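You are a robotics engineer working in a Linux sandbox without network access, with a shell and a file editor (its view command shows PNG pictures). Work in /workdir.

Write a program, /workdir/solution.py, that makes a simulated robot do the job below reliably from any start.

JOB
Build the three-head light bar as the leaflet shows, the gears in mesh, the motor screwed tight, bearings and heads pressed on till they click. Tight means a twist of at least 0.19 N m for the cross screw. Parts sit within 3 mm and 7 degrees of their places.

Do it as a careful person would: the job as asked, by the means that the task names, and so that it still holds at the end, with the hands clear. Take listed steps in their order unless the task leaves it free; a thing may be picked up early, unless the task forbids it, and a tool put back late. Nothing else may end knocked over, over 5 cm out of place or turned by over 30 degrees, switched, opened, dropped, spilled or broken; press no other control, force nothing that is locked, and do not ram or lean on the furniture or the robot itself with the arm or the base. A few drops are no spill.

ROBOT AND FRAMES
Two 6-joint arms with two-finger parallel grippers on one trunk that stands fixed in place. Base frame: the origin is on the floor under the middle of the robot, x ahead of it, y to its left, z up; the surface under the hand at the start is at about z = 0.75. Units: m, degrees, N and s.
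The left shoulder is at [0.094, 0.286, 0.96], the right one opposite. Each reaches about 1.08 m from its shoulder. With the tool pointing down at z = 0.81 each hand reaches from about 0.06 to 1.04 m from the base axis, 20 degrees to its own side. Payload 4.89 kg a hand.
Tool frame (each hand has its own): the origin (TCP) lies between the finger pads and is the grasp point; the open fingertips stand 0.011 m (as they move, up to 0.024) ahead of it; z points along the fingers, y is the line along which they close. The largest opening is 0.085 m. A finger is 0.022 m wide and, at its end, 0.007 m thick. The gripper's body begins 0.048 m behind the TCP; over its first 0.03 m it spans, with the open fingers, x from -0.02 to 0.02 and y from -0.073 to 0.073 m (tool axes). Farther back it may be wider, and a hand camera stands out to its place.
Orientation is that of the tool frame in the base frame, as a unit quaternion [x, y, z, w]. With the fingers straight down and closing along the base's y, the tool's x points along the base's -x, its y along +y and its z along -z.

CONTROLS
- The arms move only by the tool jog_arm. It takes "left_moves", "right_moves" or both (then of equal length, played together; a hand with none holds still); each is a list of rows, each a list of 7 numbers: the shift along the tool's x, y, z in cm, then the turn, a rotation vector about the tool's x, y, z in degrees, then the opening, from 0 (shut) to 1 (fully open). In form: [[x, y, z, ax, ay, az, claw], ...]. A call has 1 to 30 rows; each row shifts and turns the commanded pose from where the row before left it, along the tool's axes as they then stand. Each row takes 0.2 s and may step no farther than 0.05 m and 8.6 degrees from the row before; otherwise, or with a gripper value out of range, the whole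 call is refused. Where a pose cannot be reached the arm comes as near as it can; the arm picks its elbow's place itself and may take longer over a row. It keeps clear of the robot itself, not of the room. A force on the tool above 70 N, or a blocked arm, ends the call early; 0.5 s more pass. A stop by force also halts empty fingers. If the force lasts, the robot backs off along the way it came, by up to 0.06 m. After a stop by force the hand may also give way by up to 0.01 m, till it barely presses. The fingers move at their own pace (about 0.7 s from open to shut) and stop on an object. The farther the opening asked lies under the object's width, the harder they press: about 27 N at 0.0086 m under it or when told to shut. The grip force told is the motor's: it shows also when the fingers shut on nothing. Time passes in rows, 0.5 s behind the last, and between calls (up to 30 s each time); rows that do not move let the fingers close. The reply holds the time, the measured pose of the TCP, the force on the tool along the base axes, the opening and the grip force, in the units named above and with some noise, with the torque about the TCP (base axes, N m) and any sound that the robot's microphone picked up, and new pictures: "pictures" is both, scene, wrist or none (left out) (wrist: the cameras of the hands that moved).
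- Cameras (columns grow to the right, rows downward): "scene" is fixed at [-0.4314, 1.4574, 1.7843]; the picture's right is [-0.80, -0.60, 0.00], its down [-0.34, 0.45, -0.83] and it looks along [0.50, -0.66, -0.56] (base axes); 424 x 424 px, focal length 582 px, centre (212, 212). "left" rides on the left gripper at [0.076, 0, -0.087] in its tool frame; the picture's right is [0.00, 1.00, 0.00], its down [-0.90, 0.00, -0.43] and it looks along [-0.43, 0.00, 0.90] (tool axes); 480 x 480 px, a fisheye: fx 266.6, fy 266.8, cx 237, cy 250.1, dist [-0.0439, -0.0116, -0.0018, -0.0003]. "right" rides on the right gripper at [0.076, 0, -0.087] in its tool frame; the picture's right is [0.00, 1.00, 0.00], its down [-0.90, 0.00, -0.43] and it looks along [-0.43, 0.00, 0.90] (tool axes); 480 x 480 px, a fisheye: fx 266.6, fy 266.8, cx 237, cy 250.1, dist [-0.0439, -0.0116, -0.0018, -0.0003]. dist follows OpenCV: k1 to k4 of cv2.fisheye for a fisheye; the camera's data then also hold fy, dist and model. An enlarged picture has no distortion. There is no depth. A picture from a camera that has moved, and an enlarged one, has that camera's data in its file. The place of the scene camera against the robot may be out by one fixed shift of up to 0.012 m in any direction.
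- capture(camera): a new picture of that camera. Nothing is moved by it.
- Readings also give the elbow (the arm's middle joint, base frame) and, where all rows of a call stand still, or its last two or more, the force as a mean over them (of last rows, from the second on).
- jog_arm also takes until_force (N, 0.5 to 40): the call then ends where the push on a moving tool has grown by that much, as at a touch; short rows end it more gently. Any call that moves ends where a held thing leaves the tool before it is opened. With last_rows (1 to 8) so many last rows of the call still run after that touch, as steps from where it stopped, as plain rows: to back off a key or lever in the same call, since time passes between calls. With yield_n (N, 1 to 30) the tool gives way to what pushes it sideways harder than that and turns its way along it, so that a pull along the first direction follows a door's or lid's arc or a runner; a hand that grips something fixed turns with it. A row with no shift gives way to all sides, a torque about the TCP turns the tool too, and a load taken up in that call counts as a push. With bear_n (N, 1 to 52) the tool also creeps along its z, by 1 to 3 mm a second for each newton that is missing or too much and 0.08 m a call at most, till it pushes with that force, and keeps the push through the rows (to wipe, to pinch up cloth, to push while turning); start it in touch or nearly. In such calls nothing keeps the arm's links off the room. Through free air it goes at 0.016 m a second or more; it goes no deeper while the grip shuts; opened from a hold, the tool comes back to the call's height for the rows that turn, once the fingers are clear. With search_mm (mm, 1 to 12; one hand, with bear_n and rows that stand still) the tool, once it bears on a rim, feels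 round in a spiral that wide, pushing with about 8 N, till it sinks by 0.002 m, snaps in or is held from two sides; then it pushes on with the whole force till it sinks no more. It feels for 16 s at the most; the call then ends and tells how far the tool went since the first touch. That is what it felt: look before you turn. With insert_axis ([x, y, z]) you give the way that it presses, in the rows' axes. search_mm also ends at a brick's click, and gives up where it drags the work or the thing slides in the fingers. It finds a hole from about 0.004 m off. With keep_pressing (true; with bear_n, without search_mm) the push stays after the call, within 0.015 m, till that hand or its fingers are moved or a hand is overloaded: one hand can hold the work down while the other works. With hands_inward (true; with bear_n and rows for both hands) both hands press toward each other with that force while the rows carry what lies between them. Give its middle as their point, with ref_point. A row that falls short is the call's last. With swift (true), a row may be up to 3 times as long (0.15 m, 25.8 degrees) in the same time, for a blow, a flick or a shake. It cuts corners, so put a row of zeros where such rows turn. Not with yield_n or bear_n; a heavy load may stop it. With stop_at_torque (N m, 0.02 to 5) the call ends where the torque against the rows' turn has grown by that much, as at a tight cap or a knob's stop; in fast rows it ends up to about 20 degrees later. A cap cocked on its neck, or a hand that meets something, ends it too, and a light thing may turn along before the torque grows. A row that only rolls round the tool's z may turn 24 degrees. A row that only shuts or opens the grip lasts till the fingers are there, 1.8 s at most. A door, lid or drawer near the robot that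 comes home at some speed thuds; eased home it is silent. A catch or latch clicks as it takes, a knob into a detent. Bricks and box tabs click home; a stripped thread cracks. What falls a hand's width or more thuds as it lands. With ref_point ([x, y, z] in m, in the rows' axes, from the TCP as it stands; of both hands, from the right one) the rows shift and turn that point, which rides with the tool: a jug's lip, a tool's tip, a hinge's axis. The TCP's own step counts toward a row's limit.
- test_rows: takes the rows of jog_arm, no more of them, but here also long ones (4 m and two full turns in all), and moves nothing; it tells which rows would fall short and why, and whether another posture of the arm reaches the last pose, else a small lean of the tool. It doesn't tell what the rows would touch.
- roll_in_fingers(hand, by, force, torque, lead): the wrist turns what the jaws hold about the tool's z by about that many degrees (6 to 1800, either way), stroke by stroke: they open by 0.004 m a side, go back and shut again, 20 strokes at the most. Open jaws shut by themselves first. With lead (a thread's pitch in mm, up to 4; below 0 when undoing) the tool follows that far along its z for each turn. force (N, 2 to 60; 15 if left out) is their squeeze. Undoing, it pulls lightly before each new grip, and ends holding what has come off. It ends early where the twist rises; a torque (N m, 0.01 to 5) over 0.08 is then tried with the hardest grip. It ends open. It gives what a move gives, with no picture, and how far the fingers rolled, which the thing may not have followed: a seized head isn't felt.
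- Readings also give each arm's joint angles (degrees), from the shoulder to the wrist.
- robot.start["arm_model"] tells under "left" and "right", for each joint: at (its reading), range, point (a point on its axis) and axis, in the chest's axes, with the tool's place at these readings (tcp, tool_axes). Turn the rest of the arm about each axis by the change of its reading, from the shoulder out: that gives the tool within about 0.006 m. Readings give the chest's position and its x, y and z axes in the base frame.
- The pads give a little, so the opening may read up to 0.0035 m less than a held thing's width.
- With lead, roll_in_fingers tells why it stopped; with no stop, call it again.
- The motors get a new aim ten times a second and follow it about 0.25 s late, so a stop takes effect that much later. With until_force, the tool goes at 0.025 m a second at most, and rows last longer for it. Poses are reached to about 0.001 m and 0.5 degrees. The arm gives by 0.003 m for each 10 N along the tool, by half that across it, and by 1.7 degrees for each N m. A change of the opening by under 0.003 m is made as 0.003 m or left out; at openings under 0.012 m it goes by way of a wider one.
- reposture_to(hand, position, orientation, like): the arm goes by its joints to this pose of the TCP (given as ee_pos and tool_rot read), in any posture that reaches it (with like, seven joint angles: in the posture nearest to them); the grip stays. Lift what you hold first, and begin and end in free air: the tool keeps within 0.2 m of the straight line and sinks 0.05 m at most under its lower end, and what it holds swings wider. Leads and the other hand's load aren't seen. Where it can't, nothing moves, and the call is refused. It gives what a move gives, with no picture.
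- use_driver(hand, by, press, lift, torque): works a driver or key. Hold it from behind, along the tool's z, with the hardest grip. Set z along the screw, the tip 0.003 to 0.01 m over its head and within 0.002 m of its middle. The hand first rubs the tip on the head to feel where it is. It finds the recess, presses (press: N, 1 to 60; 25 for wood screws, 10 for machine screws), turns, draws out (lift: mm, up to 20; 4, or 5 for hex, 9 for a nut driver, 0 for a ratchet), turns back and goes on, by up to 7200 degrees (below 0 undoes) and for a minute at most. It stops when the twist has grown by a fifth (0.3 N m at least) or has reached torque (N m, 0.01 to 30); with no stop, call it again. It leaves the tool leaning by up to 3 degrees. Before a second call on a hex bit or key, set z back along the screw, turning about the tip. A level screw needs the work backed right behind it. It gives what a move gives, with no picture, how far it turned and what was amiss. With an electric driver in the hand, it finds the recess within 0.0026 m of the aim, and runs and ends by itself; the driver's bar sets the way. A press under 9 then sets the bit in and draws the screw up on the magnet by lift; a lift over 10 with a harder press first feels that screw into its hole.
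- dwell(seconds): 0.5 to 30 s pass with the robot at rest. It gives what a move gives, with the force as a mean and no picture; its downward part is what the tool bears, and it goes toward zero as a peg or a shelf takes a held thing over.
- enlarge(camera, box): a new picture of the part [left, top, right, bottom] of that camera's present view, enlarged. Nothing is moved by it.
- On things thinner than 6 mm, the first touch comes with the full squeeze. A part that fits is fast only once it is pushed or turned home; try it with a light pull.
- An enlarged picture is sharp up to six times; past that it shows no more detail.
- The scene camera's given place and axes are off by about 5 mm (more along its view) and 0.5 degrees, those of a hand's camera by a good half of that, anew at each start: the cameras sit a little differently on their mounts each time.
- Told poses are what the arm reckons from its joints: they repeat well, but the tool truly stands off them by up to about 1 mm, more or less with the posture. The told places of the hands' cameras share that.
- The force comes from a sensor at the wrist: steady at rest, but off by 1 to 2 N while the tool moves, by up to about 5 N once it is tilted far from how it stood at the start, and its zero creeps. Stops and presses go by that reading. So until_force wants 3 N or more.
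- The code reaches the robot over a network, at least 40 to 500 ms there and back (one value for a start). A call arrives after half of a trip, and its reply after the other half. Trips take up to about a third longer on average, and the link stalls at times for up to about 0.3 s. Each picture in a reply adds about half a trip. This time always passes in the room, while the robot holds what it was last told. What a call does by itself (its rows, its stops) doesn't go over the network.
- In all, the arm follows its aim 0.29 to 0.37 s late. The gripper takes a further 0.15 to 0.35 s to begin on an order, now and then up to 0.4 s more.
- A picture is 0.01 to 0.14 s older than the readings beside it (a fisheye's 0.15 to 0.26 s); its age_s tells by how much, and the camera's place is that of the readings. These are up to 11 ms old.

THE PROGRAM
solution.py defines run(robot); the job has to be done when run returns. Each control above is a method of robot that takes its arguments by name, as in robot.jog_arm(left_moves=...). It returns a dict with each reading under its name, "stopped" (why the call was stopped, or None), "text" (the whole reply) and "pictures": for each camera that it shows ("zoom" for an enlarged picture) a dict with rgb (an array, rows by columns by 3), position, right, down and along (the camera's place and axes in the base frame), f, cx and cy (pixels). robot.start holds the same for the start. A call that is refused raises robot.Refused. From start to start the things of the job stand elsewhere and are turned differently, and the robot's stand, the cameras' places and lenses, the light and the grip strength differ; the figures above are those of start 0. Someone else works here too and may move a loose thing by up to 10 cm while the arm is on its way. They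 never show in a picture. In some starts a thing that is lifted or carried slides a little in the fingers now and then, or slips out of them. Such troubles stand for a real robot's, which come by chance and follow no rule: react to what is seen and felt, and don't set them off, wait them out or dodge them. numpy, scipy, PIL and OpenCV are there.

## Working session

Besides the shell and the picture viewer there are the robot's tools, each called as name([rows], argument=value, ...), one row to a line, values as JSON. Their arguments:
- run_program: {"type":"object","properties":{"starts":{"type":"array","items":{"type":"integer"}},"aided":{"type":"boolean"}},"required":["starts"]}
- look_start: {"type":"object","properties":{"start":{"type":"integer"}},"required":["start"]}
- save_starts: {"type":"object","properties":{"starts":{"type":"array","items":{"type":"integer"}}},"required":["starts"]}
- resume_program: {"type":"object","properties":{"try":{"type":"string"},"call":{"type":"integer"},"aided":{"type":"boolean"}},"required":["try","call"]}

Start 0 reads:
time_s: 0.0
left_ee_pos: [0.5309, 0.4009, 1.0254]
left_tool_rot: [0.0, 1.0, 0.0, 0.0]
left_wrist_force: [0.0, 0.0, 0.0]
left_ft_torque: [0.0, 0.0, 0.0]
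left_grip_width: 0.0852
left_finger_force: 0.1
left_joint angles: [-14.2, -3.0, 0.0, 110.4, 107.4, 90.0, -14.2]
left_elbow: [0.04, 0.408, 1.3842]
right_ee_pos: [0.6069, -0.2004, 0.999]
right_tool_rot: [0.0, 1.0, 0.0, 0.0]
right_wrist_force: [0.0, 0.0, 0.0]
right_ft_torque: [0.0, 0.0, 0.0]
right_grip_width: 0.0852
right_finger_force: 0.1
right_joint angles: [8.7, 14.2, 0.0, 95.3, 109.4, 90.0, 8.7]
right_elbow: [0.1618, -0.397, 1.3721]
chest position: [0.0, 0.0002, 0.9599]
chest axes: [[1.0, 0.0, 0.0], [0.0, 1.0, 0.0], [0.0, 0.0, 1.0]]
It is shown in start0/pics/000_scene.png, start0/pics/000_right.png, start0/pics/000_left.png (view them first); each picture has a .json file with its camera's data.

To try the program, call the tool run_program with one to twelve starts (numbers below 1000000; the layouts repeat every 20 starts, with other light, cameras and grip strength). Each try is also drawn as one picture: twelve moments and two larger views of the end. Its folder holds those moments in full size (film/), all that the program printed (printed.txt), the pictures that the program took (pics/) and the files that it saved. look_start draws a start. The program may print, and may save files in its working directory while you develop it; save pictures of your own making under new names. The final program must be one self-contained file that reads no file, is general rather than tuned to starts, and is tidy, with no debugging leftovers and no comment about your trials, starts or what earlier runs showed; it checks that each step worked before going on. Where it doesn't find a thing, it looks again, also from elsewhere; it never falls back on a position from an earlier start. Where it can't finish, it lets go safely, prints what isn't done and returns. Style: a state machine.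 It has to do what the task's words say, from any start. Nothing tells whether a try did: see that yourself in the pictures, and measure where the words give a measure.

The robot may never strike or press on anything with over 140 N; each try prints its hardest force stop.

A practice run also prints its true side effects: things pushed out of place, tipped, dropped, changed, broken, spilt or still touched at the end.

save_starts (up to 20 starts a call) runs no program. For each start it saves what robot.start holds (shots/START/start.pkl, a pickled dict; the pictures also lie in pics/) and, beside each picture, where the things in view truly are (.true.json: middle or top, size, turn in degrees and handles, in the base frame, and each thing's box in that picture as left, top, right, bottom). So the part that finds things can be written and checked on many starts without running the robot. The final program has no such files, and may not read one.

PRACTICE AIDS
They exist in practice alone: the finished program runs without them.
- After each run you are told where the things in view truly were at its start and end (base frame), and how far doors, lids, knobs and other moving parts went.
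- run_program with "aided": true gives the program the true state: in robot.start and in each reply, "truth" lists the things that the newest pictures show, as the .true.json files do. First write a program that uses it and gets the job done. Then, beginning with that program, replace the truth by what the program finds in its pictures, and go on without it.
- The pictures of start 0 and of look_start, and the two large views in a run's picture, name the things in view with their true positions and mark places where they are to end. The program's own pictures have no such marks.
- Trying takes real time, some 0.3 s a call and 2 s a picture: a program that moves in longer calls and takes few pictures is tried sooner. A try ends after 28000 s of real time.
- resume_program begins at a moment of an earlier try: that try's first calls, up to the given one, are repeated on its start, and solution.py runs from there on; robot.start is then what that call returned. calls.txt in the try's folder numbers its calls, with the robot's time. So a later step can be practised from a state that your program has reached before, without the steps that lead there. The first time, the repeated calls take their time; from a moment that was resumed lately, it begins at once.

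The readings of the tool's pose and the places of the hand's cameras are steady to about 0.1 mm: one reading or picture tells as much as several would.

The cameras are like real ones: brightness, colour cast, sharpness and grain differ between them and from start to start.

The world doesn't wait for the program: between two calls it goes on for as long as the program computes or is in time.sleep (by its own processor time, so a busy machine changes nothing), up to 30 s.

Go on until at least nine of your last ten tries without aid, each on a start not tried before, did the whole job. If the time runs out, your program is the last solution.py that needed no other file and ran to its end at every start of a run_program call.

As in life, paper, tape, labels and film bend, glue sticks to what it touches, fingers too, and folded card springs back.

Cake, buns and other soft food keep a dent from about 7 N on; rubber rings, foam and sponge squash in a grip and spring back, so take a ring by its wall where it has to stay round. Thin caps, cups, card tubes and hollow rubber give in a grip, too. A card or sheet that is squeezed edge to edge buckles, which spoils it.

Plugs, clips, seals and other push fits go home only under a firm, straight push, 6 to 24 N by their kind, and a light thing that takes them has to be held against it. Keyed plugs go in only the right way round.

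```bash
cd /workdir; ls -laR . | head -50; cat start0/pics/*.json; nproc; free -g; python3 -c "import cv2, scipy, numpy; print(cv2.__version__, scipy.__version__, numpy.__version__)"
```

```text
.:
total 16
drwxr-xr-x  4 agent agent 4096 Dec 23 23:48 .
drwxr-xr-x 22 root  root  4096 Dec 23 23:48 ..
drwxr-xr-x  2 agent agent 4096 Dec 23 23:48 pics
drwxr-xr-x  3 agent agent 4096 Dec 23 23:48 start0

./pics:
total 8
drwxr-xr-x 2 agent agent 4096 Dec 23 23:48 .
drwxr-xr-x 4 agent agent 4096 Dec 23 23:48 ..

./start0:
total 12
drwxr-xr-x 3 agent agent 4096 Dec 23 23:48 .
drwxr-xr-x 4 agent agent 4096 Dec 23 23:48 ..
drwxr-xr-x 2 agent agent 4096 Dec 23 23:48 pics

./start0/pics:
total 932
drwxr-xr-x 2 agent agent   4096 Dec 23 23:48 .
drwxr-xr-x 3 agent agent   4096 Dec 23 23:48 ..
-rw-r--r-- 1 agent agent    274 Jan  1  1970 000_left.json
-rw-r--r-- 1 agent agent 318711 Jan  1  1970 000_left.png
-rw-r--r-- 1 agent agent    275 Jan  1  1970 000_right.json
-rw-r--r-- 1 agent agent 294272 Jan  1  1970 000_right.png
-rw-r--r-- 1 agent agent    200 Jan  1  1970 000_scene.json
-rw-r--r-- 1 agent agent 318112 Jan  1  1970 000_scene.png
{"position": [0.4542, 0.4007, 1.1122], "right": [0.0001, 1.0, 0.0008], "down": [0.9025, -0.0004, 0.4306], "along": [0.4306, 0.0007, -0.9025], "f": 266.6, "cx": 237.0, "cy": 250.1, "fy": 266.8, "dist": [-0.0439, -0.0116, -0.0018, -0.0003], "model": "fisheye", "age_s": 0.215}{"position": [0.5315, -0.2016, 1.0854], "right": [-0.0006, 1.0, 0.0006], "down": [0.9028, 0.0002, 0.4299], "along": [0.4299, 0.0008, -0.9028], "f": 266.6, "cx": 237.0, "cy": 250.1, "fy": 266.8, "dist": [-0.0439, -0.0116, -0.0018, -0.0003], "model": "fisheye", "age_s": 0.161}{"position": [-0.4314, 1.4574, 1.7843], "right": [-0.7985, -0.6021, 0.0], "down": [-0.3364, 0.4461, -0.8293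], "along": [0.4993, -0.6622, -0.5587], "f": 582.5, "cx": 212.0, "cy": 212.0, "age_s": 0.038}2
               total        used        free      shared  buff/cache   available
Mem:               3           0           3           0           0           3
Swap:              0           0           0
4.12.0 1.16.1 2.3.5
```

View /workdir/start0/pics/000_scene.png

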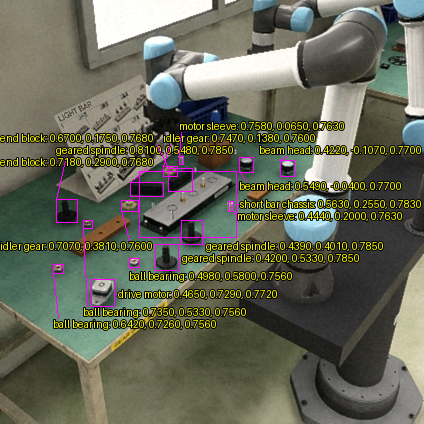

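View /workdir/start0/pics/000_right.png

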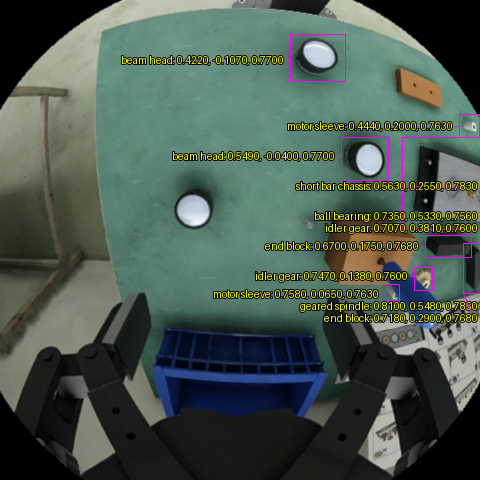

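View /workdir/start0/pics/000_left.png

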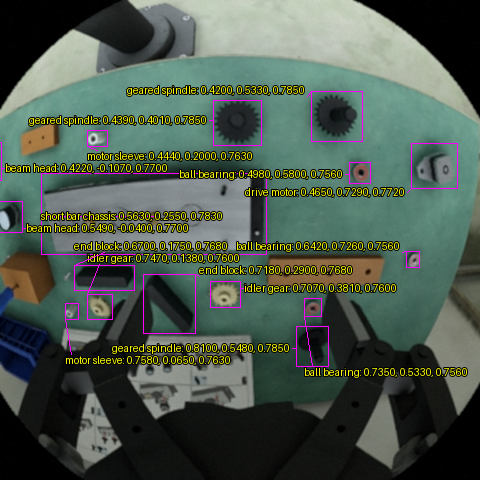

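save_starts(starts=[0,1,2,3,4,5,6,7,8,9,10,11,12,13,14,15,16,17,18,19])

```text
shots/0: start.pkl, pics/000_scene.true.json, pics/000_right.true.json, pics/000_left.true.json
shots/1: start.pkl, pics/000_scene.true.json, pics/000_right.true.json, pics/000_left.true.json
shots/2: start.pkl, pics/000_scene.true.json, pics/000_right.true.json, pics/000_left.true.json
shots/3: start.pkl, pics/000_scene.true.json, pics/000_right.true.json, pics/000_left.true.json
shots/4: start.pkl, pics/000_scene.true.json, pics/000_right.true.json, pics/000_left.true.json
shots/5: start.pkl, pics/000_scene.true.json, pics/000_right.true.json, pics/000_left.true.json
shots/6: start.pkl, pics/000_scene.true.json, pics/000_right.true.json, pics/000_left.true.json
shots/7: start.pkl, pics/000_scene.true.json, pics/000_right.true.json, pics/000_left.true.json
shots/8: start.pkl, pics/000_scene.true.json, pics/000_right.true.json, pics/000_left.true.json
shots/9: start.pkl, pics/000_scene.true.json, pics/000_right.true.json, pics/000_left.true.json
shots/10: start.pkl, pics/000_scene.true.json, pics/000_right.true.json, pics/000_left.true.json
shots/11: start.pkl, pics/000_scene.true.json, pics/000_right.true.json, pics/000_left.true.json
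shots/12: start.pkl, pics/000_scene.true.json, pics/000_right.true.json, pics/000_left.true.json
shots/13: start.pkl, pics/000_scene.true.json, pics/000_right.true.json, pics/000_left.true.json
shots/14: start.pkl, pics/000_scene.true.json, pics/000_right.true.json, pics/000_left.true.json
shots/15: start.pkl, pics/000_scene.true.json, pics/000_right.true.json, pics/000_left.true.json
shots/16: start.pkl, pics/000_scene.true.json, pics/000_right.true.json, pics/000_left.true.json
shots/17: start.pkl, pics/000_scene.true.json, pics/000_right.true.json, pics/000_left.true.json
shots/18: start.pkl, pics/000_scene.true.json, pics/000_right.true.json, pics/000_left.true.json
shots/19: start.pkl, pics/000_scene.true.json, pics/000_right.true.json, pics/000_left.true.json
```

```bash
cd /workdir; ls -R shots/0; cat shots/0/pics/000_scene.true.json; echo; cat shots/0/pics/000_left.true.json; echo; python3 -c "
import pickle
s=pickle.load(open('shots/0/start.pkl','rb'))
for k,v in s.items():
    if k!='pictures': print(k,':',v)
for k,v in s['pictures'].items(): print(k,{a:(b if a!='rgb' else b.shape) for a,b in v.items()})
"
```

```text
shots/0:
pics
start.pkl

shots/0/pics:
000_left.json
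000_left.png
000_left.true.json
000_right.json
000_right.png
000_right.true.json
000_scene.json
000_scene.png
000_scene.true.json
{"time_s": 0.0, "things": [{"name": "short bar chassis", "centre": [0.563, 0.255, 0.783], "size": [0.368, 0.104, 0.067], "yaw": -89.0, "tilt": 0, "foot_top_z": [0.75, 0.817], "box": [139, 171, 236, 237]}, {"name": "geared spindle", "centre": [0.81, 0.548, 0.785], "size": [0.061, 0.061, 0.07], "yaw": 124.0, "tilt": 0, "foot_top_z": [0.75, 0.82], "box": [56, 199, 77, 222]}, {"name": "geared spindle", "centre": [0.439, 0.401, 0.785], "size": [0.061, 0.061, 0.07], "yaw": 64.0, "tilt": 0, "foot_top_z": [0.75, 0.82], "box": [181, 220, 202, 244]}, {"name": "geared spindle", "centre": [0.42, 0.533, 0.785], "size": [0.061, 0.061, 0.07], "yaw": -135.0, "tilt": 0, "foot_top_z": [0.75, 0.82], "box": [155, 244, 178, 270]}, {"name": "idler gear", "centre": [0.707, 0.381, 0.76], "size": [0.05, 0.051, 0.02], "yaw": -46.0, "tilt": 0, "foot_top_z": [0.75, 0.77], "box": [121, 200, 138, 211]}, {"name": "motor sleeve", "centre": [0.444, 0.2, 0.763], "size": [0.016, 0.016, 0.027], "yaw": 49.0, "tilt": 0, "foot_top_z": [0.75, 0.777], "box": [228, 201, 233, 211]}, {"name": "end block", "centre": [0.718, 0.29, 0.768], "size": [0.02, 0.104, 0.036], "yaw": -57.0, "tilt": 0, "foot_top_z": [0.75, 0.786], "box": [130, 182, 163, 196]}, {"name": "idler gear", "centre": [0.747, 0.138, 0.76], "size": [0.05, 0.051, 0.02], "yaw": -29.0, "tilt": 0, "foot_top_z": [0.75, 0.77], "box": [163, 166, 177, 176]}, {"name": "motor sleeve", "centre": [0.758, 0.065, 0.763], "size": [0.016, 0.016, 0.027], "yaw": -44.0, "tilt": 0, "foot_top_z": [0.75, 0.777], "box": [179, 156, 183, 164]}, {"name": "end block", "centre": [0.67, 0.175, 0.768], "size": [0.02, 0.104, 0.036], "yaw": 2.0, "tilt": 0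, "foot_top_z": [0.75, 0.786], "box": [168, 168, 192, 191]}, {"name": "drive motor", "centre": [0.465, 0.729, 0.772], "size": [0.042, 0.092, 0.045], "yaw": -157.0, "tilt": 0, "foot_top_z": [0.75, 0.795], "box": [91, 279, 114, 306]}, {"name": "ball bearing", "centre": [0.498, 0.58, 0.756], "size": [0.026, 0.026, 0.012], "yaw": -11.0, "tilt": 0, "foot_top_z": [0.75, 0.762], "box": [129, 258, 139, 267]}, {"name": "beam head", "centre": [0.422, -0.107, 0.77], "size": [0.046, 0.046, 0.04], "yaw": 120.0, "tilt": 0, "foot_top_z": [0.75, 0.79], "box": [280, 160, 294, 176]}, {"name": "ball bearing", "centre": [0.735, 0.533, 0.756], "size": [0.026, 0.026, 0.012], "yaw": -36.0, "tilt": 0, "foot_top_z": [0.75, 0.762], "box": [83, 220, 92, 228]}, {"name": "beam head", "centre": [0.549, -0.04, 0.77], "size": [0.046, 0.046, 0.04], "yaw": -2.0, "tilt": 0, "foot_top_z": [0.75, 0.79], "box": [239, 157, 253, 172]}, {"name": "ball bearing", "centre": [0.642, 0.726, 0.756], "size": [0.026, 0.026, 0.012], "yaw": -75.0, "tilt": 0, "foot_top_z": [0.75, 0.762], "box": [53, 264, 63, 273]}]}
{"time_s": 0.0, "things": [{"name": "short bar chassis", "centre": [0.563, 0.255, 0.783], "size": [0.368, 0.104, 0.067], "yaw": -89.0, "tilt": 0, "foot_top_z": [0.75, 0.817], "box": [41, 173, 266, 254]}, {"name": "geared spindle", "centre": [0.81, 0.548, 0.785], "size": [0.061, 0.061, 0.07], "yaw": 124.0, "tilt": 0, "foot_top_z": [0.75, 0.82], "box": [296, 326, 328, 366]}, {"name": "geared spindle", "centre": [0.439, 0.401, 0.785], "size": [0.061, 0.061, 0.07], "yaw": 64.0, "tilt": 0, "foot_top_z": [0.75, 0.82], "box": [213, 100, 261, 145]}, {"name": "geared spindle", "centre": [0.42, 0.533, 0.785], "size": [0.061, 0.061, 0.07], "yaw": -135.0, "tilt": 0, "foot_top_z": [0.75, 0.82], "box": [311, 91, 362, 141]},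 {"name": "idler gear", "centre": [0.707, 0.381, 0.76], "size": [0.05, 0.051, 0.02], "yaw": -46.0, "tilt": 0, "foot_top_z": [0.75, 0.77], "box": [210, 281, 240, 307]}, {"name": "motor sleeve", "centre": [0.444, 0.2, 0.763], "size": [0.016, 0.016, 0.027], "yaw": 49.0, "tilt": 0, "foot_top_z": [0.75, 0.777], "box": [87, 130, 107, 146]}, {"name": "end block", "centre": [0.718, 0.29, 0.768], "size": [0.02, 0.104, 0.036], "yaw": -57.0, "tilt": 0, "foot_top_z": [0.75, 0.786], "box": [143, 274, 195, 333]}, {"name": "idler gear", "centre": [0.747, 0.138, 0.76], "size": [0.05, 0.051, 0.02], "yaw": -29.0, "tilt": 0, "foot_top_z": [0.75, 0.77], "box": [87, 294, 112, 319]}, {"name": "motor sleeve", "centre": [0.758, 0.065, 0.763], "size": [0.016, 0.016, 0.027], "yaw": -44.0, "tilt": 0, "foot_top_z": [0.75, 0.777], "box": [65, 303, 78, 319]}, {"name": "end block", "centre": [0.67, 0.175, 0.768], "size": [0.02, 0.104, 0.036], "yaw": 2.0, "tilt": 0, "foot_top_z": [0.75, 0.786], "box": [74, 265, 134, 290]}, {"name": "drive motor", "centre": [0.465, 0.729, 0.772], "size": [0.042, 0.092, 0.045], "yaw": -157.0, "tilt": 0, "foot_top_z": [0.75, 0.795], "box": [411, 143, 457, 188]}, {"name": "ball bearing", "centre": [0.498, 0.58, 0.756], "size": [0.026, 0.026, 0.012], "yaw": -11.0, "tilt": 0, "foot_top_z": [0.75, 0.762], "box": [349, 162, 370, 183]}, {"name": "beam head", "centre": [0.422, -0.107, 0.77], "size": [0.046, 0.046, 0.04], "yaw": 120.0, "tilt": 0, "foot_top_z": [0.75, 0.79], "box": [-27, 142, 1, 180]}, {"name": "ball bearing", "centre": [0.735, 0.533, 0.756], "size": [0.026, 0.026, 0.012], "yaw": -36.0, "tilt": 0, "foot_top_z": [0.75, 0.762], "box": [304, 298, 321, 316]}, {"name": "beam head", "centre": [0.549, -0.04, 0.77], "size": [0.046, 0.046, 0.04], "yaw": -2.0, "tilt": 0, "foot_top_z":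 [0.75, 0.79], "box": [-3, 201, 22, 232]}, {"name": "ball bearing", "centre": [0.642, 0.726, 0.756], "size": [0.026, 0.026, 0.012], "yaw": -75.0, "tilt": 0, "foot_top_z": [0.75, 0.762], "box": [406, 251, 419, 267]}]}
stopped : None
text : time_s: 0.0
left_ee_pos: [0.5309, 0.4009, 1.0254]
left_tool_rot: [0.0, 1.0, 0.0, 0.0]
left_wrist_force: [0.0, 0.0, 0.0]
left_ft_torque: [0.0, 0.0, 0.0]
left_grip_width: 0.0852
left_finger_force: 0.1
left_joint angles: [-14.2, -3.0, 0.0, 110.4, 107.4, 90.0, -14.2]
left_elbow: [0.04, 0.408, 1.3842]
right_ee_pos: [0.6069, -0.2004, 0.999]
right_tool_rot: [0.0, 1.0, 0.0, 0.0]
right_wrist_force: [0.0, 0.0, 0.0]
right_ft_torque: [0.0, 0.0, 0.0]
right_grip_width: 0.0852
right_finger_force: 0.1
right_joint angles: [8.7, 14.2, 0.0, 95.3, 109.4, 90.0, 8.7]
right_elbow: [0.1618, -0.397, 1.3721]
chest position: [0.0, 0.0002, 0.9599]
chest axes: [[1.0, 0.0, 0.0], [0.0, 1.0, 0.0], [0.0, 0.0, 1.0]]
time_s : 0.0
left_ee_pos : [0.5309, 0.4009, 1.0254]
left_tool_rot : [0.0, 1.0, 0.0, 0.0]
left_wrist_force : [0.0, 0.0, 0.0]
left_ft_torque : [0.0, 0.0, 0.0]
left_grip_width : 0.0852
left_finger_force : 0.1
left_joint angles : [-14.2, -3.0, 0.0, 110.4, 107.4, 90.0, -14.2]
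left_elbow : [0.04, 0.408, 1.3842]
right_ee_pos : [0.6069, -0.2004, 0.999]
right_tool_rot : [0.0, 1.0, 0.0, 0.0]
right_wrist_force : [0.0, 0.0, 0.0]
right_ft_torque : [0.0, 0.0, 0.0]
right_grip_width : 0.0852
right_finger_force : 0.1
right_joint angles : [8.7, 14.2, 0.0, 95.3, 109.4, 90.0, 8.7]
right_elbow : [0.1618, -0.397, 1.3721]
chest position : [0.0, 0.0002, 0.9599]
chest axes : [[1.0, 0.0, 0.0], [0.0, 1.0, 0.0], [0.0, 0.0, 1.0]]
arm_model : {'left': {'at': [-14.2, -3.02, 0.0, 110.38, 107.39, 90.01, -14.2], 'range': [[-170.0, 170.0], [-95.0, 112.0], [0.0, 0.0], [2.0, 164.0], [-66.0, 273.0], [-170.0, 170.0], [-175.0, 175.0]], 'point': [[0.06, 0.42, 0.0], [0.0939, 0.2862, 0.0], [0.0939, 0.2862, 0.0], [0.04, 0.4077, 0.4244], [0.4027, 0.4995, 0.3074], [0.4339, 0.3764, 0.3074], [0.5309, 0.4009, 0.2075]], 'axis': [[0.0, 0.0, -1.0], [-0.2453, 0.9694, 0.0], [0.0, 0.0, 0.0], [-0.2453, 0.9694, 0.0], [0.2453, -0.9694, 0.0], [0.9694, 0.2453, 0.0004], [-0.0004, -0.0002, 1.0]], 'slides': [False, False, False, False, False, False, False], 'tcp': [0.5309, 0.401, 0.0654], 'tool_axes': [[-1.0, 0.0, -0.0004], [0.0, 1.0, 0.0002], [0.0004, 0.0002, -1.0]]}, 'right': {'at': [8.73, 14.21, 0.0, 95.25, 109.45, 90.0, 8.7], 'range': [[-170.0, 170.0], [-95.0, 112.0], [0.0, 0.0], [2.0, 164.0], [-66.0, 273.0], [-170.0, 170.0], [-175.0, 175.0]], 'point': [[0.06, -0.42, 0.0], [0.0391, -0.2836, 0.0], [0.0391, -0.2836, 0.0], [0.1621, -0.3973, 0.412], [0.5274, -0.3412, 0.2814], [0.5081, -0.2156, 0.2814], [0.6069, -0.2005, 0.1813]], 'axis': [[0.0, 0.0, 1.0], [-0.1517, 0.9884, 0.0], [0.0, 0.0, 0.0], [-0.1517, 0.9884, 0.0], [0.1517, -0.9884, 0.0], [-0.9884, -0.1517, 0.0003], [-0.0003, 0.0, -1.0]], 'slides': [False, False, False, False, False, False, False], 'tcp': [0.6069, -0.2005, 0.0393], 'tool_axes':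 [[-1.0, -0.0005, 0.0003], [-0.0005, 1.0, 0.0], [-0.0003, 0.0, -1.0]]}}
scene {'position': array([-0.4314,  1.4574,  1.7843]), 'right': array([-0.7985, -0.6021,  0.    ]), 'down': array([-0.3364,  0.4461, -0.8293]), 'along': array([ 0.4993, -0.6622, -0.5587]), 'f': 582.5, 'cx': 212.0, 'cy': 212.0, 'age_s': 0.038, 'rgb': (424, 424, 3)}
right {'position': array([ 0.5315, -0.2016,  1.0854]), 'right': array([-6.e-04,  1.e+00,  6.e-04]), 'down': array([9.028e-01, 2.000e-04, 4.299e-01]), 'along': array([ 4.299e-01,  8.000e-04, -9.028e-01]), 'f': 266.6, 'cx': 237.0, 'cy': 250.1, 'fy': 266.8, 'dist': array([-0.0439, -0.0116, -0.0018, -0.0003]), 'model': 'fisheye', 'age_s': 0.161, 'rgb': (480, 480, 3)}
left {'position': array([0.4542, 0.4007, 1.1122]), 'right': array([1.e-04, 1.e+00, 8.e-04]), 'down': array([ 9.025e-01, -4.000e-04,  4.306e-01]), 'along': array([ 4.306e-01,  7.000e-04, -9.025e-01]), 'f': 266.6, 'cx': 237.0, 'cy': 250.1, 'fy': 266.8, 'dist': array([-0.0439, -0.0116, -0.0018, -0.0003]), 'model': 'fisheye', 'age_s': 0.215, 'rgb': (480, 480, 3)}
```

```bash
cd /workdir; mkdir -p tmp; cat > tmp/mont.py <<'E'
import pickle,numpy as np,cv2,sys
from PIL import Image
for grp in range(5):
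    rows=[]
    for s in range(grp*4,grp*4+4):
        S=pickle.load(open(f'shots/{s}/start.pkl','rb'))
        ims=[cv2.resize(S['pictures'][c]['rgb'],(480,480)) for c in ('scene','right','left')]
        rows.append(np.hstack(ims))
    Image.fromarray(np.vstack(rows)).save(f'tmp/m{grp}.png')
E
python3 tmp/mont.py; cat > tmp/truth.py <<'E'
import json,pickle,numpy as np
for s in range(20):
    T={}
    for c in ('scene','left','right'):
        for t in json.load(open(f'shots/{s}/pics/000_{c}.true.json'))['things']:
            T[(t['name'],tuple(t['centre']))]=t
    S=pickle.load(open(f'shots/{s}/start.pkl','rb'))
    print('==',s,len(T),S['left_ee_pos'],S['right_ee_pos'],S['chest position'],S['pictures']['scene']['position'])
    print('; '.join(f"{k[0].split()[-1][:5]} {k[1][0]:.2f},{k[1][1]:.2f}"+(f" y{t['yaw']:.0f} z{t['foot_top_z']}" if 'chas' in k[0] else '') for k,t in sorted(T.items())))
E
python3 tmp/truth.py
```

```text
== 0 16 [0.5309, 0.4009, 1.0254] [0.6069, -0.2004, 0.999] [0.0, 0.0002, 0.9599] [-0.4314  1.4574  1.7843]
beari 0.50,0.58; beari 0.64,0.73; beari 0.73,0.53; head 0.42,-0.11; head 0.55,-0.04; motor 0.47,0.73; block 0.67,0.17; block 0.72,0.29; spind 0.42,0.53; spind 0.44,0.40; spind 0.81,0.55; gear 0.71,0.38; gear 0.75,0.14; sleev 0.44,0.20; sleev 0.76,0.07; chass 0.56,0.26 y-89 z[0.75, 0.817]
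== 1 16 [0.6112, 0.1485, 1.0092] [0.5433, -0.3999, 1.0576] [0.0001, -0.0001, 0.96] [ 0.1752 -0.7919  1.2576]
beari 0.30,0.41; beari 0.31,0.54; beari 0.63,0.36; head 0.39,-0.36; head 0.47,-0.15; motor 0.29,0.29; block 0.52,0.18; block 0.62,0.19; spind 0.52,0.43; spind 0.53,0.50; spind 0.74,0.41; gear 0.29,0.14; gear 0.31,0.03; sleev 0.37,-0.23; sleev 0.54,0.01; chass 0.45,0.10 y-90 z[0.75, 0.817]
== 2 16 [0.5398, 0.1512, 1.0775] [0.6237, -0.3222, 1.0282] [0.0001, -0.0001, 0.9598] [-0.1295  1.0315  1.6332]
beari 0.45,0.23; beari 0.46,0.29; beari 0.74,0.34; head 0.39,-0.46; head 0.53,-0.21; motor 0.44,0.39; block 0.72,0.05; block 0.73,-0.04; spind 0.64,0.54; spind 0.66,0.28; spind 0.71,0.17; gear 0.38,0.29; gear 0.39,0.11; sleev 0.42,-0.21; sleev 0.43,-0.27; chass 0.55,0.05 y-90 z[0.75, 0.817]
== 3 16 [0.5958, 0.3261, 1.0366] [0.5418, -0.1444, 1.0492] [0.0, -0.0002, 0.9601] [ 0.2141 -0.7309  1.5406]
beari 0.47,0.41; beari 0.60,0.40; beari 0.72,0.05; head 0.49,0.04; head 0.65,-0.49; motor 0.75,0.13; block 0.73,-0.10; block 0.75,-0.01; spind 0.53,0.52; spind 0.67,0.32; spind 0.79,0.36; gear 0.40,0.04; gear 0.54,0.33; sleev 0.42,0.18; sleev 0.48,0.22; chass 0.59,0.01 y-89 z[0.75, 0.817]
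== 4 16 [0.5527, 0.5631, 1.0025] [0.5591, -0.0372, 1.0753] [-0.0001, 0.0, 0.9599] [ 0.0536 -0.3242  1.6692]
beari 0.45,0.41; beari 0.72,0.35; beari 0.73,0.48; head 0.44,0.23; head 0.51,-0.28; motor 0.48,0.54; block 0.71,0.27; block 0.73,0.13; spind 0.38,0.50; spind 0.73,0.67; spind 0.82,0.51; gear 0.37,0.27; gear 0.42,0.35; sleev 0.36,0.07; sleev 0.66,0.20; chass 0.56,0.18 y-89 z[0.75, 0.817]
== 5 16 [0.5572, 0.2724, 1.0782] [0.6823, -0.3338, 1.0701] [0.0001, 0.0001, 0.9601] [0.0886 1.1661 1.5775]
beari 0.59,-0.00; beari 0.69,0.34; beari 0.70,0.44; head 0.37,-0.19; head 0.61,-0.32; motor 0.40,0.39; block 0.37,0.05; block 0.68,0.20; spind 0.38,0.49; spind 0.49,0.50; spind 0.52,0.38; gear 0.36,0.27; gear 0.37,0.16; sleev 0.32,-0.02; sleev 0.58,0.05; chass 0.48,0.10 y-88 z[0.75, 0.817]
== 6 16 [0.548, 0.1184, 1.0238] [0.6657, -0.3171, 1.0214] [0.0001, 0.0001, 0.9599] [0.1559 0.6848 1.4971]
beari 0.43,-0.05; beari 0.51,0.43; beari 0.62,0.30; head 0.45,-0.23; head 0.54,-0.45; motor 0.56,0.34; block 0.70,-0.07; block 0.80,-0.02; spind 0.62,0.49; spind 0.78,0.16; spind 0.85,0.33; gear 0.44,0.24; gear 0.48,0.33; sleev 0.50,-0.04; sleev 0.63,-0.19; chass 0.59,0.05 y-90 z[0.75, 0.817]
== 7 16 [0.4498, 0.5235, 1.0398] [0.4738, 0.0227, 1.1086] [-0.0, 0.0, 0.9601] [0.3442 0.3585 1.8997]
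beari 0.42,0.48; beari 0.57,0.62; beari 0.70,0.26; head 0.63,-0.18; head 0.70,0.19; motor 0.43,0.62; block 0.56,0.05; block 0.73,0.34; spind 0.53,0.72; spind 0.66,0.62; spind 0.74,0.47; gear 0.36,0.18; gear 0.41,0.37; sleev 0.38,0.45; sleev 0.77,0.26; chass 0.53,0.31 y87 z[0.75, 0.817]
== 8 16 [0.4369, 0.43, 1.0203] [0.5609, -0.0128, 1.0004] [-0.0002, -0.0, 0.9599] [ 0.0168 -0.3768  1.9325]
beari 0.43,0.58; beari 0.70,0.70; beari 0.71,0.19; head 0.51,-0.11; head 0.55,-0.00; motor 0.52,0.51; block 0.45,0.20; block 0.79,0.09; spind 0.56,0.69; spind 0.75,0.35; spind 0.80,0.56; gear 0.48,0.34; gear 0.62,0.60; sleev 0.51,0.25; sleev 0.64,0.48; chass 0.59,0.25 y-90 z[0.75, 0.817]
== 9 16 [0.6271, 0.3639, 1.0766] [0.6571, -0.2161, 1.037] [-0.0002, -0.0, 0.9601] [ 0.1498 -0.3353  1.6814]
beari 0.44,0.38; beari 0.71,0.56; beari 0.75,0.49; head 0.51,-0.26; head 0.52,-0.10; motor 0.36,0.46; block 0.41,-0.03; block 0.68,0.01; spind 0.38,0.58; spind 0.65,0.24; spind 0.75,0.41; gear 0.35,0.06; gear 0.37,0.24; sleev 0.61,0.06; sleev 0.64,0.17; chass 0.49,0.14 y-90 z[0.75, 0.817]
== 10 16 [0.6259, 0.4916, 1.0677] [0.5541, -0.0866, 1.0661] [0.0001, -0.0, 0.9601] [0.3734 0.9654 1.412 ]
beari 0.60,0.61; beari 0.68,0.37; beari 0.69,0.42; head 0.43,-0.23; head 0.65,0.07; motor 0.35,0.45; block 0.63,0.15; block 0.67,0.28; spind 0.42,0.57; spind 0.52,0.53; spind 0.79,0.40; gear 0.34,0.21; gear 0.48,0.44; sleev 0.40,0.08; sleev 0.58,0.28; chass 0.49,0.16 y-87 z[0.75, 0.817]
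== 11 16 [0.6121, 0.1529, 1.0293] [0.5217, -0.3364, 1.1054] [-0.0001, 0.0, 0.96] [ 0.053  -0.6724  1.3994]
beari 0.74,0.20; beari 0.78,0.29; beari 0.79,0.36; head 0.51,-0.24; head 0.57,-0.33; motor 0.38,0.19; block 0.66,-0.09; block 0.72,0.07; spind 0.50,0.46; spind 0.50,0.32; spind 0.63,0.29; gear 0.43,0.10; gear 0.66,0.10; sleev 0.44,-0.21; sleev 0.46,0.00; chass 0.55,0.05 y-90 z[0.75, 0.817]
== 12 16 [0.6134, 0.3775, 1.0509] [0.5462, -0.1266, 1.0707] [0.0001, -0.0, 0.96] [1.7000e-03 1.5319e+00 1.7787e+00]
beari 0.49,0.14; beari 0.53,0.58; beari 0.58,0.67; head 0.63,-0.18; head 0.81,0.18; motor 0.50,0.47; block 0.75,0.14; block 0.78,0.30; spind 0.69,0.54; spind 0.77,0.44; spind 0.88,0.46; gear 0.45,0.30; gear 0.59,0.45; sleev 0.43,0.40; sleev 0.68,-0.03; chass 0.59,0.19 y-94 z[0.75, 0.817]
== 13 16 [0.5984, 0.2615, 1.0231] [0.6038, -0.1975, 1.0483] [-0.0001, 0.0, 0.9598] [0.1226 0.0468 1.8512]
beari 0.40,0.61; beari 0.54,0.47; beari 0.68,0.47; head 0.39,-0.22; head 0.44,-0.13; motor 0.34,0.51; block 0.59,0.15; block 0.63,0.28; spind 0.53,0.40; spind 0.59,0.65; spind 0.73,0.56; gear 0.35,0.24; gear 0.40,0.55; sleev 0.34,0.36; sleev 0.64,0.01; chass 0.46,0.12 y-91 z[0.75, 0.817]
== 14 16 [0.6706, 0.303, 1.0292] [0.51, -0.2321, 1.0662] [0.0001, -0.0001, 0.9601] [ 0.0365 -0.2232  1.7529]
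beari 0.42,0.51; beari 0.48,0.47; beari 0.73,0.62; head 0.43,-0.11; head 0.57,-0.18; motor 0.51,0.55; block 0.68,0.31; block 0.69,0.24; spind 0.45,0.68; spind 0.66,0.43; spind 0.76,0.43; gear 0.36,0.36; gear 0.44,0.34; sleev 0.45,-0.17; sleev 0.46,0.28; chass 0.55,0.20 y-90 z[0.75, 0.817]
== 15 16 [0.555, 0.0743, 1.0674] [0.5479, -0.4004, 1.0091] [-0.0001, -0.0001, 0.96] [0.0733 0.7132 1.4883]
beari 0.30,0.21; beari 0.42,0.38; beari 0.42,0.46; head 0.26,-0.24; head 0.41,-0.33; motor 0.27,0.34; block 0.38,-0.20; block 0.56,0.18; spind 0.30,0.46; spind 0.64,0.31; spind 0.74,0.31; gear 0.24,0.19; gear 0.29,0.11; sleev 0.24,-0.03; sleev 0.28,0.04; chass 0.40,0.06 y-90 z[0.75, 0.817]
== 16 16 [0.5503, 0.2773, 1.0727] [0.5541, -0.0833, 1.0467] [-0.0, -0.0, 0.9598] [0.0409 1.1866 1.7033]
beari 0.43,0.47; beari 0.65,0.40; beari 0.66,0.19; head 0.30,-0.18; head 0.39,-0.22; motor 0.28,0.42; block 0.58,0.22; block 0.64,0.09; spind 0.56,0.38; spind 0.59,0.61; spind 0.68,0.50; gear 0.32,0.24; gear 0.32,0.07; sleev 0.30,0.13; sleev 0.38,0.38; chass 0.45,0.15 y-90 z[0.75, 0.817]
== 17 16 [0.49, 0.5252, 1.059] [0.5609, 0.0133, 1.0689] [0.0001, -0.0002, 0.96] [ 0.0084 -0.228   1.7212]
beari 0.34,0.53; beari 0.43,0.55; beari 0.62,0.62; head 0.36,-0.17; head 0.56,0.16; motor 0.31,0.46; block 0.53,0.26; block 0.64,0.26; spind 0.34,0.68; spind 0.56,0.43; spind 0.66,0.51; gear 0.31,0.27; gear 0.41,-0.07; sleev 0.30,-0.07; sleev 0.32,0.37; chass 0.43,0.21 y-95 z[0.75, 0.817]
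== 18 16 [0.5723, 0.3099, 1.0026] [0.5232, -0.2003, 1.054] [0.0, -0.0, 0.9602] [0.2648 1.0251 1.459 ]
beari 0.33,0.27; beari 0.42,0.49; beari 0.71,0.54; head 0.70,-0.24; head 0.70,0.13; motor 0.58,0.63; block 0.42,-0.18; block 0.58,0.26; spind 0.51,0.37; spind 0.60,0.45; spind 0.70,0.28; gear 0.35,0.07; gear 0.39,0.34; sleev 0.38,0.42; sleev 0.58,0.06; chass 0.49,0.12 y-90 z[0.75, 0.817]
== 19 16 [0.6401, 0.2661, 1.003] [0.5725, -0.2725, 1.0732] [0.0002, 0.0, 0.96] [ 0.2272 -0.1404  2.1349]
beari 0.41,0.40; beari 0.54,0.40; beari 0.80,0.27; head 0.61,-0.28; head 0.72,-0.06; motor 0.40,0.18; block 0.69,0.17; block 0.71,0.07; spind 0.56,0.30; spind 0.62,0.54; spind 0.79,0.36; gear 0.44,0.31; gear 0.47,0.44; sleev 0.37,-0.05; sleev 0.63,-0.22; chass 0.55,0.01 y-88 z[0.75, 0.817]
```

View /workdir/tmp/m0.png

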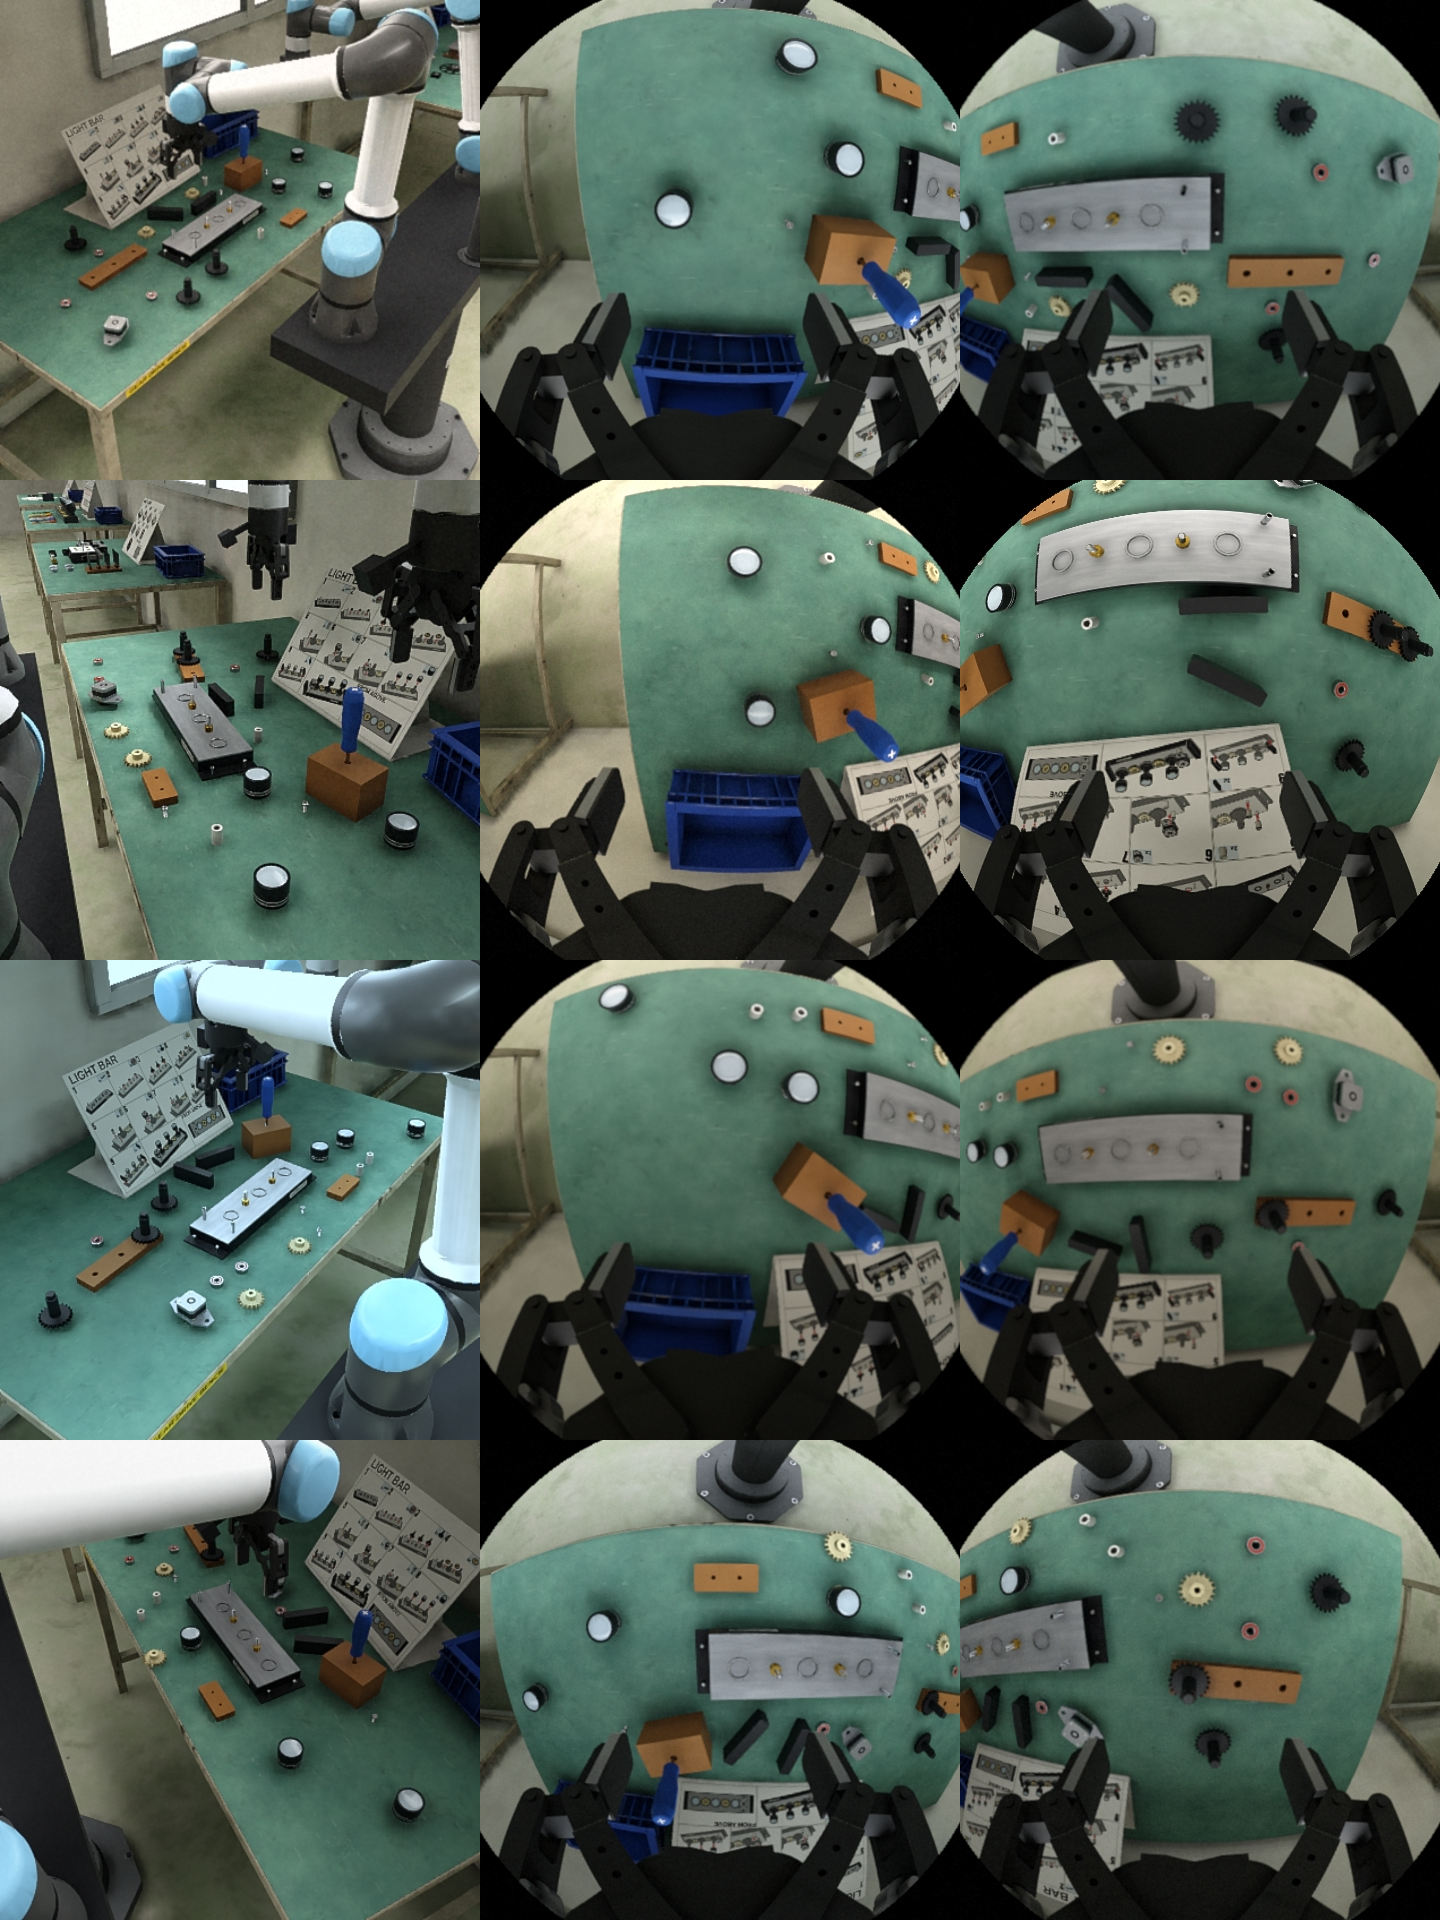

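```bash
cd /workdir; cat > lib0.py <<'E'
import numpy as np, cv2, pickle
from scipy.spatial.transform import Rotation as Rot
from PIL import Image

def Rdown(yaw=0.0):
    return Rot.from_euler('z',yaw,degrees=True)*Rot.from_quat([0,1,0,0])

class Arm:
    def __init__(s,robot,side):
        s.r=robot; s.side=side; s.update(robot.start); s.claw=min(1,s.width/0.085)
        s.cp=s.p.copy(); s.cR=s.R
    def update(s,o):
        s.o=o
        s.p=np.array(o[s.side+'_ee_pos']); s.R=Rot.from_quat(o[s.side+'_tool_rot'])
        s.F=np.array(o[s.side+'_wrist_force']); s.T=np.array(o[s.side+'_ft_torque']); s.width=o[s.side+'_grip_width']
    def rows(s,p,R,claw,step=0.04,astep=8):
        p0,R0=s.p,s.R
        rv=(R0.inv()*R).as_rotvec(degrees=True)
        n=int(max(1,np.ceil(np.linalg.norm(p-p0)/step),np.ceil(np.linalg.norm(rv)/astep)))
        out=[];Rc=R0
        for i in range(n):
            d=Rc.inv().apply((p-p0)/n)*100
            out.append([*map(float,d),*map(float,rv/n),float(claw)])
            Rc=Rc*Rot.from_rotvec(rv/n,degrees=True)
        return out
    def go(s,p,R=None,claw=None,step=0.04,**kw):
        if claw is not None: s.claw=claw
        rows=s.rows(np.array(p,float),R if R is not None else s.R,s.claw,step)
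        for i in range(0,len(rows),30):
            o=s.r.jog_arm(**{s.side+'_moves':rows[i:i+30]},**kw); s.update(o)
            if o['stopped']: print('STOP',o['stopped']); break
        return o
def save(o,name,key='zoom'):
    P=o['pictures'][key]
    Image.fromarray(P['rgb']).save(name+'.png')
    pickle.dump(P,open(name+'.pkl','wb'))
E
cat > exp1.py <<'E'
def run(robot):
    print(robot.start.get('truth'))
    L=Arm(robot,'left'); R=Arm(robot,'right')
    o=robot.enlarge(camera='scene',box=[50,70,190,210]); print(o['text']); print({k:(v if k!='rgb' else v.shape) for k,v in o['pictures']['zoom'].items()})
    save(o,'scene_leaf')
    Rt=Rot.from_euler('y',-45,degrees=True)*Rdown(0)
    o=L.go([0.72,0.22,0.97],Rt)
    print(o['text'])
    o=robot.capture(camera='left'); save(o,'left_a','left'); print(o['text'])
    o=robot.enlarge(camera='left',box=[90,20,390,320]); save(o,'left_z');print(o['text']); print({k:(v if k!='rgb' else v.shape) for k,v in o['pictures']['zoom'].items()})
    print(o.get('truth'))
E
cat lib0.py exp1.py > solution.py
```

```text
(no output)
```

run_program(starts=[0], aided=true)

```text
start 0: the program ran to its end; ended at 3 s after 4 calls; force stops 0; side effects: none; picture: runs/002_start0/film.png
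truly, at the start (base frame, m): short bar chassis middle [0.563, 0.255, 0.783], turned -89.0 degrees; geared spindle middle [0.81, 0.548, 0.785], turned 124.0 degrees; geared spindle middle [0.439, 0.401, 0.785], turned 64.0 degrees; geared spindle middle [0.42, 0.533, 0.785], turned -135.0 degrees; idler gear middle [0.707, 0.381, 0.76], turned -46.0 degrees; motor sleeve middle [0.444, 0.2, 0.763], turned 49.0 degrees; end block middle [0.718, 0.29, 0.768], turned -57.0 degrees; idler gear middle [0.747, 0.138, 0.76], turned -29.0 degrees; motor sleeve middle [0.758, 0.065, 0.763], turned -44.0 degrees; end block middle [0.67, 0.175, 0.768], turned 2.0 degrees; drive motor middle [0.465, 0.729, 0.772], turned -157.0 degrees; ball bearing middle [0.498, 0.58, 0.756], turned -11.0 degrees; beam head middle [0.422, -0.107, 0.77], turned 120.0 degrees; ball bearing middle [0.735, 0.533, 0.756], turned -36.0 degrees; beam head middle [0.549, -0.04, 0.77], turned -2.0 degrees; ball bearing middle [0.642, 0.726, 0.756], turned -75.0 degrees
truly, at the end (base frame, m): short bar chassis middle [0.563, 0.255, 0.783], turned -89.0 degrees; geared spindle middle [0.81, 0.548, 0.785], turned 124.0 degrees; geared spindle middle [0.439, 0.401, 0.785], turned 64.0 degrees; geared spindle middle [0.42, 0.533, 0.785], turned -135.0 degrees; idler gear middle [0.707, 0.381, 0.76], turned -46.0 degrees; motor sleeve middle [0.444, 0.2, 0.763], turned 49.0 degrees; end block middle [0.718, 0.29, 0.768], turned -57.0 degrees; idler gear middle [0.747, 0.138, 0.76], turned -29.0 degrees; motor sleeve middle [0.758, 0.065, 0.763], turned -44.0 degrees; end block middle [0.67, 0.175, 0.768], turned 2.0 degrees; drive motor middle [0.465, 0.729, 0.772], turned -157.0 degrees; ball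 bearing middle [0.498, 0.58, 0.756], turned -11.0 degrees; beam head middle [0.422, -0.107, 0.77], turned 120.0 degrees; ball bearing middle [0.735, 0.533, 0.756], turned -36.0 degrees; beam head middle [0.549, -0.04, 0.77], turned -2.0 degrees; ball bearing middle [0.642, 0.726, 0.756], turned -75.0 degrees
2199, 0.9771]), 'right': array([-0.0018,  1.    , -0.0025]), 'down': array([0.3331, 0.0029, 0.9429]), 'along': array([ 9.429e-01,  9.000e-04, -3.331e-01]), 'f': 149.0, 'cx': 160.2, 'cy': 319.4, 'age_s': 0.195, 'rgb': (480, 480, 3)}
[{'name': 'short bar chassis', 'centre': [0.563, 0.255, 0.783], 'size': [0.368, 0.104, 0.067], 'yaw': -89.0, 'tilt': 0, 'foot_top_z': [0.75, 0.817]}, {'name': 'geared spindle', 'centre': [0.81, 0.548, 0.785], 'size': [0.061, 0.061, 0.07], 'yaw': 124.0, 'tilt': 0, 'foot_top_z': [0.75, 0.82]}, {'name': 'geared spindle', 'centre': [0.439, 0.401, 0.785], 'size': [0.061, 0.061, 0.07], 'yaw': 64.0, 'tilt': 0, 'foot_top_z': [0.75, 0.82]}, {'name': 'geared spindle', 'centre': [0.42, 0.533, 0.785], 'size': [0.061, 0.061, 0.07], 'yaw': -135.0, 'tilt': 0, 'foot_top_z': [0.75, 0.82]}, {'name': 'idler gear', 'centre': [0.707, 0.381, 0.76], 'size': [0.05, 0.051, 0.02], 'yaw': -46.0, 'tilt': 0, 'foot_top_z': [0.75, 0.77]}, {'name': 'motor sleeve', 'centre': [0.444, 0.2, 0.763], 'size': [0.016, 0.016, 0.027], 'yaw': 49.0, 'tilt': 0, 'foot_top_z': [0.75, 0.777]}, {'name': 'end block', 'centre': [0.718, 0.29, 0.768], 'size': [0.02, 0.104, 0.036], 'yaw': -57.0, 'tilt': 0, 'foot_top_z': [0.75, 0.786]}, {'name': 'idler gear', 'centre': [0.747, 0.138, 0.76], 'size': [0.05, 0.051, 0.02], 'yaw': -29.0, 'tilt': 0, 'foot_top_z': [0.75, 0.77]}, {'name': 'motor sleeve', 'centre': [0.758, 0.065, 0.763], 'size': [0.016, 0.016, 0.027], 'yaw': -44.0, 'tilt': 0, 'foot_top_z':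 [0.75, 0.777]}, {'name': 'end block', 'centre': [0.67, 0.175, 0.768], 'size': [0.02, 0.104, 0.036], 'yaw': 2.0, 'tilt': 0, 'foot_top_z': [0.75, 0.786]}, {'name': 'drive motor', 'centre': [0.465, 0.729, 0.772], 'size': [0.042, 0.092, 0.045], 'yaw': -157.0, 'tilt': 0, 'foot_top_z': [0.75, 0.795]}, {'name': 'ball bearing', 'centre': [0.498, 0.58, 0.756], 'size': [0.026, 0.026, 0.012], 'yaw': -11.0, 'tilt': 0, 'foot_top_z': [0.75, 0.762]}, {'name': 'beam head', 'centre': [0.422, -0.107, 0.77], 'size': [0.046, 0.046, 0.04], 'yaw': 120.0, 'tilt': 0, 'foot_top_z': [0.75, 0.79]}, {'name': 'ball bearing', 'centre': [0.735, 0.533, 0.756], 'size': [0.026, 0.026, 0.012], 'yaw': -36.0, 'tilt': 0, 'foot_top_z': [0.75, 0.762]}, {'name': 'beam head', 'centre': [0.549, -0.04, 0.77], 'size': [0.046, 0.046, 0.04], 'yaw': -2.0, 'tilt': 0, 'foot_top_z': [0.75, 0.79]}, {'name': 'ball bearing', 'centre': [0.642, 0.726, 0.756], 'size': [0.026, 0.026, 0.012], 'yaw': -75.0, 'tilt': 0, 'foot_top_z': [0.75, 0.762]}]
```

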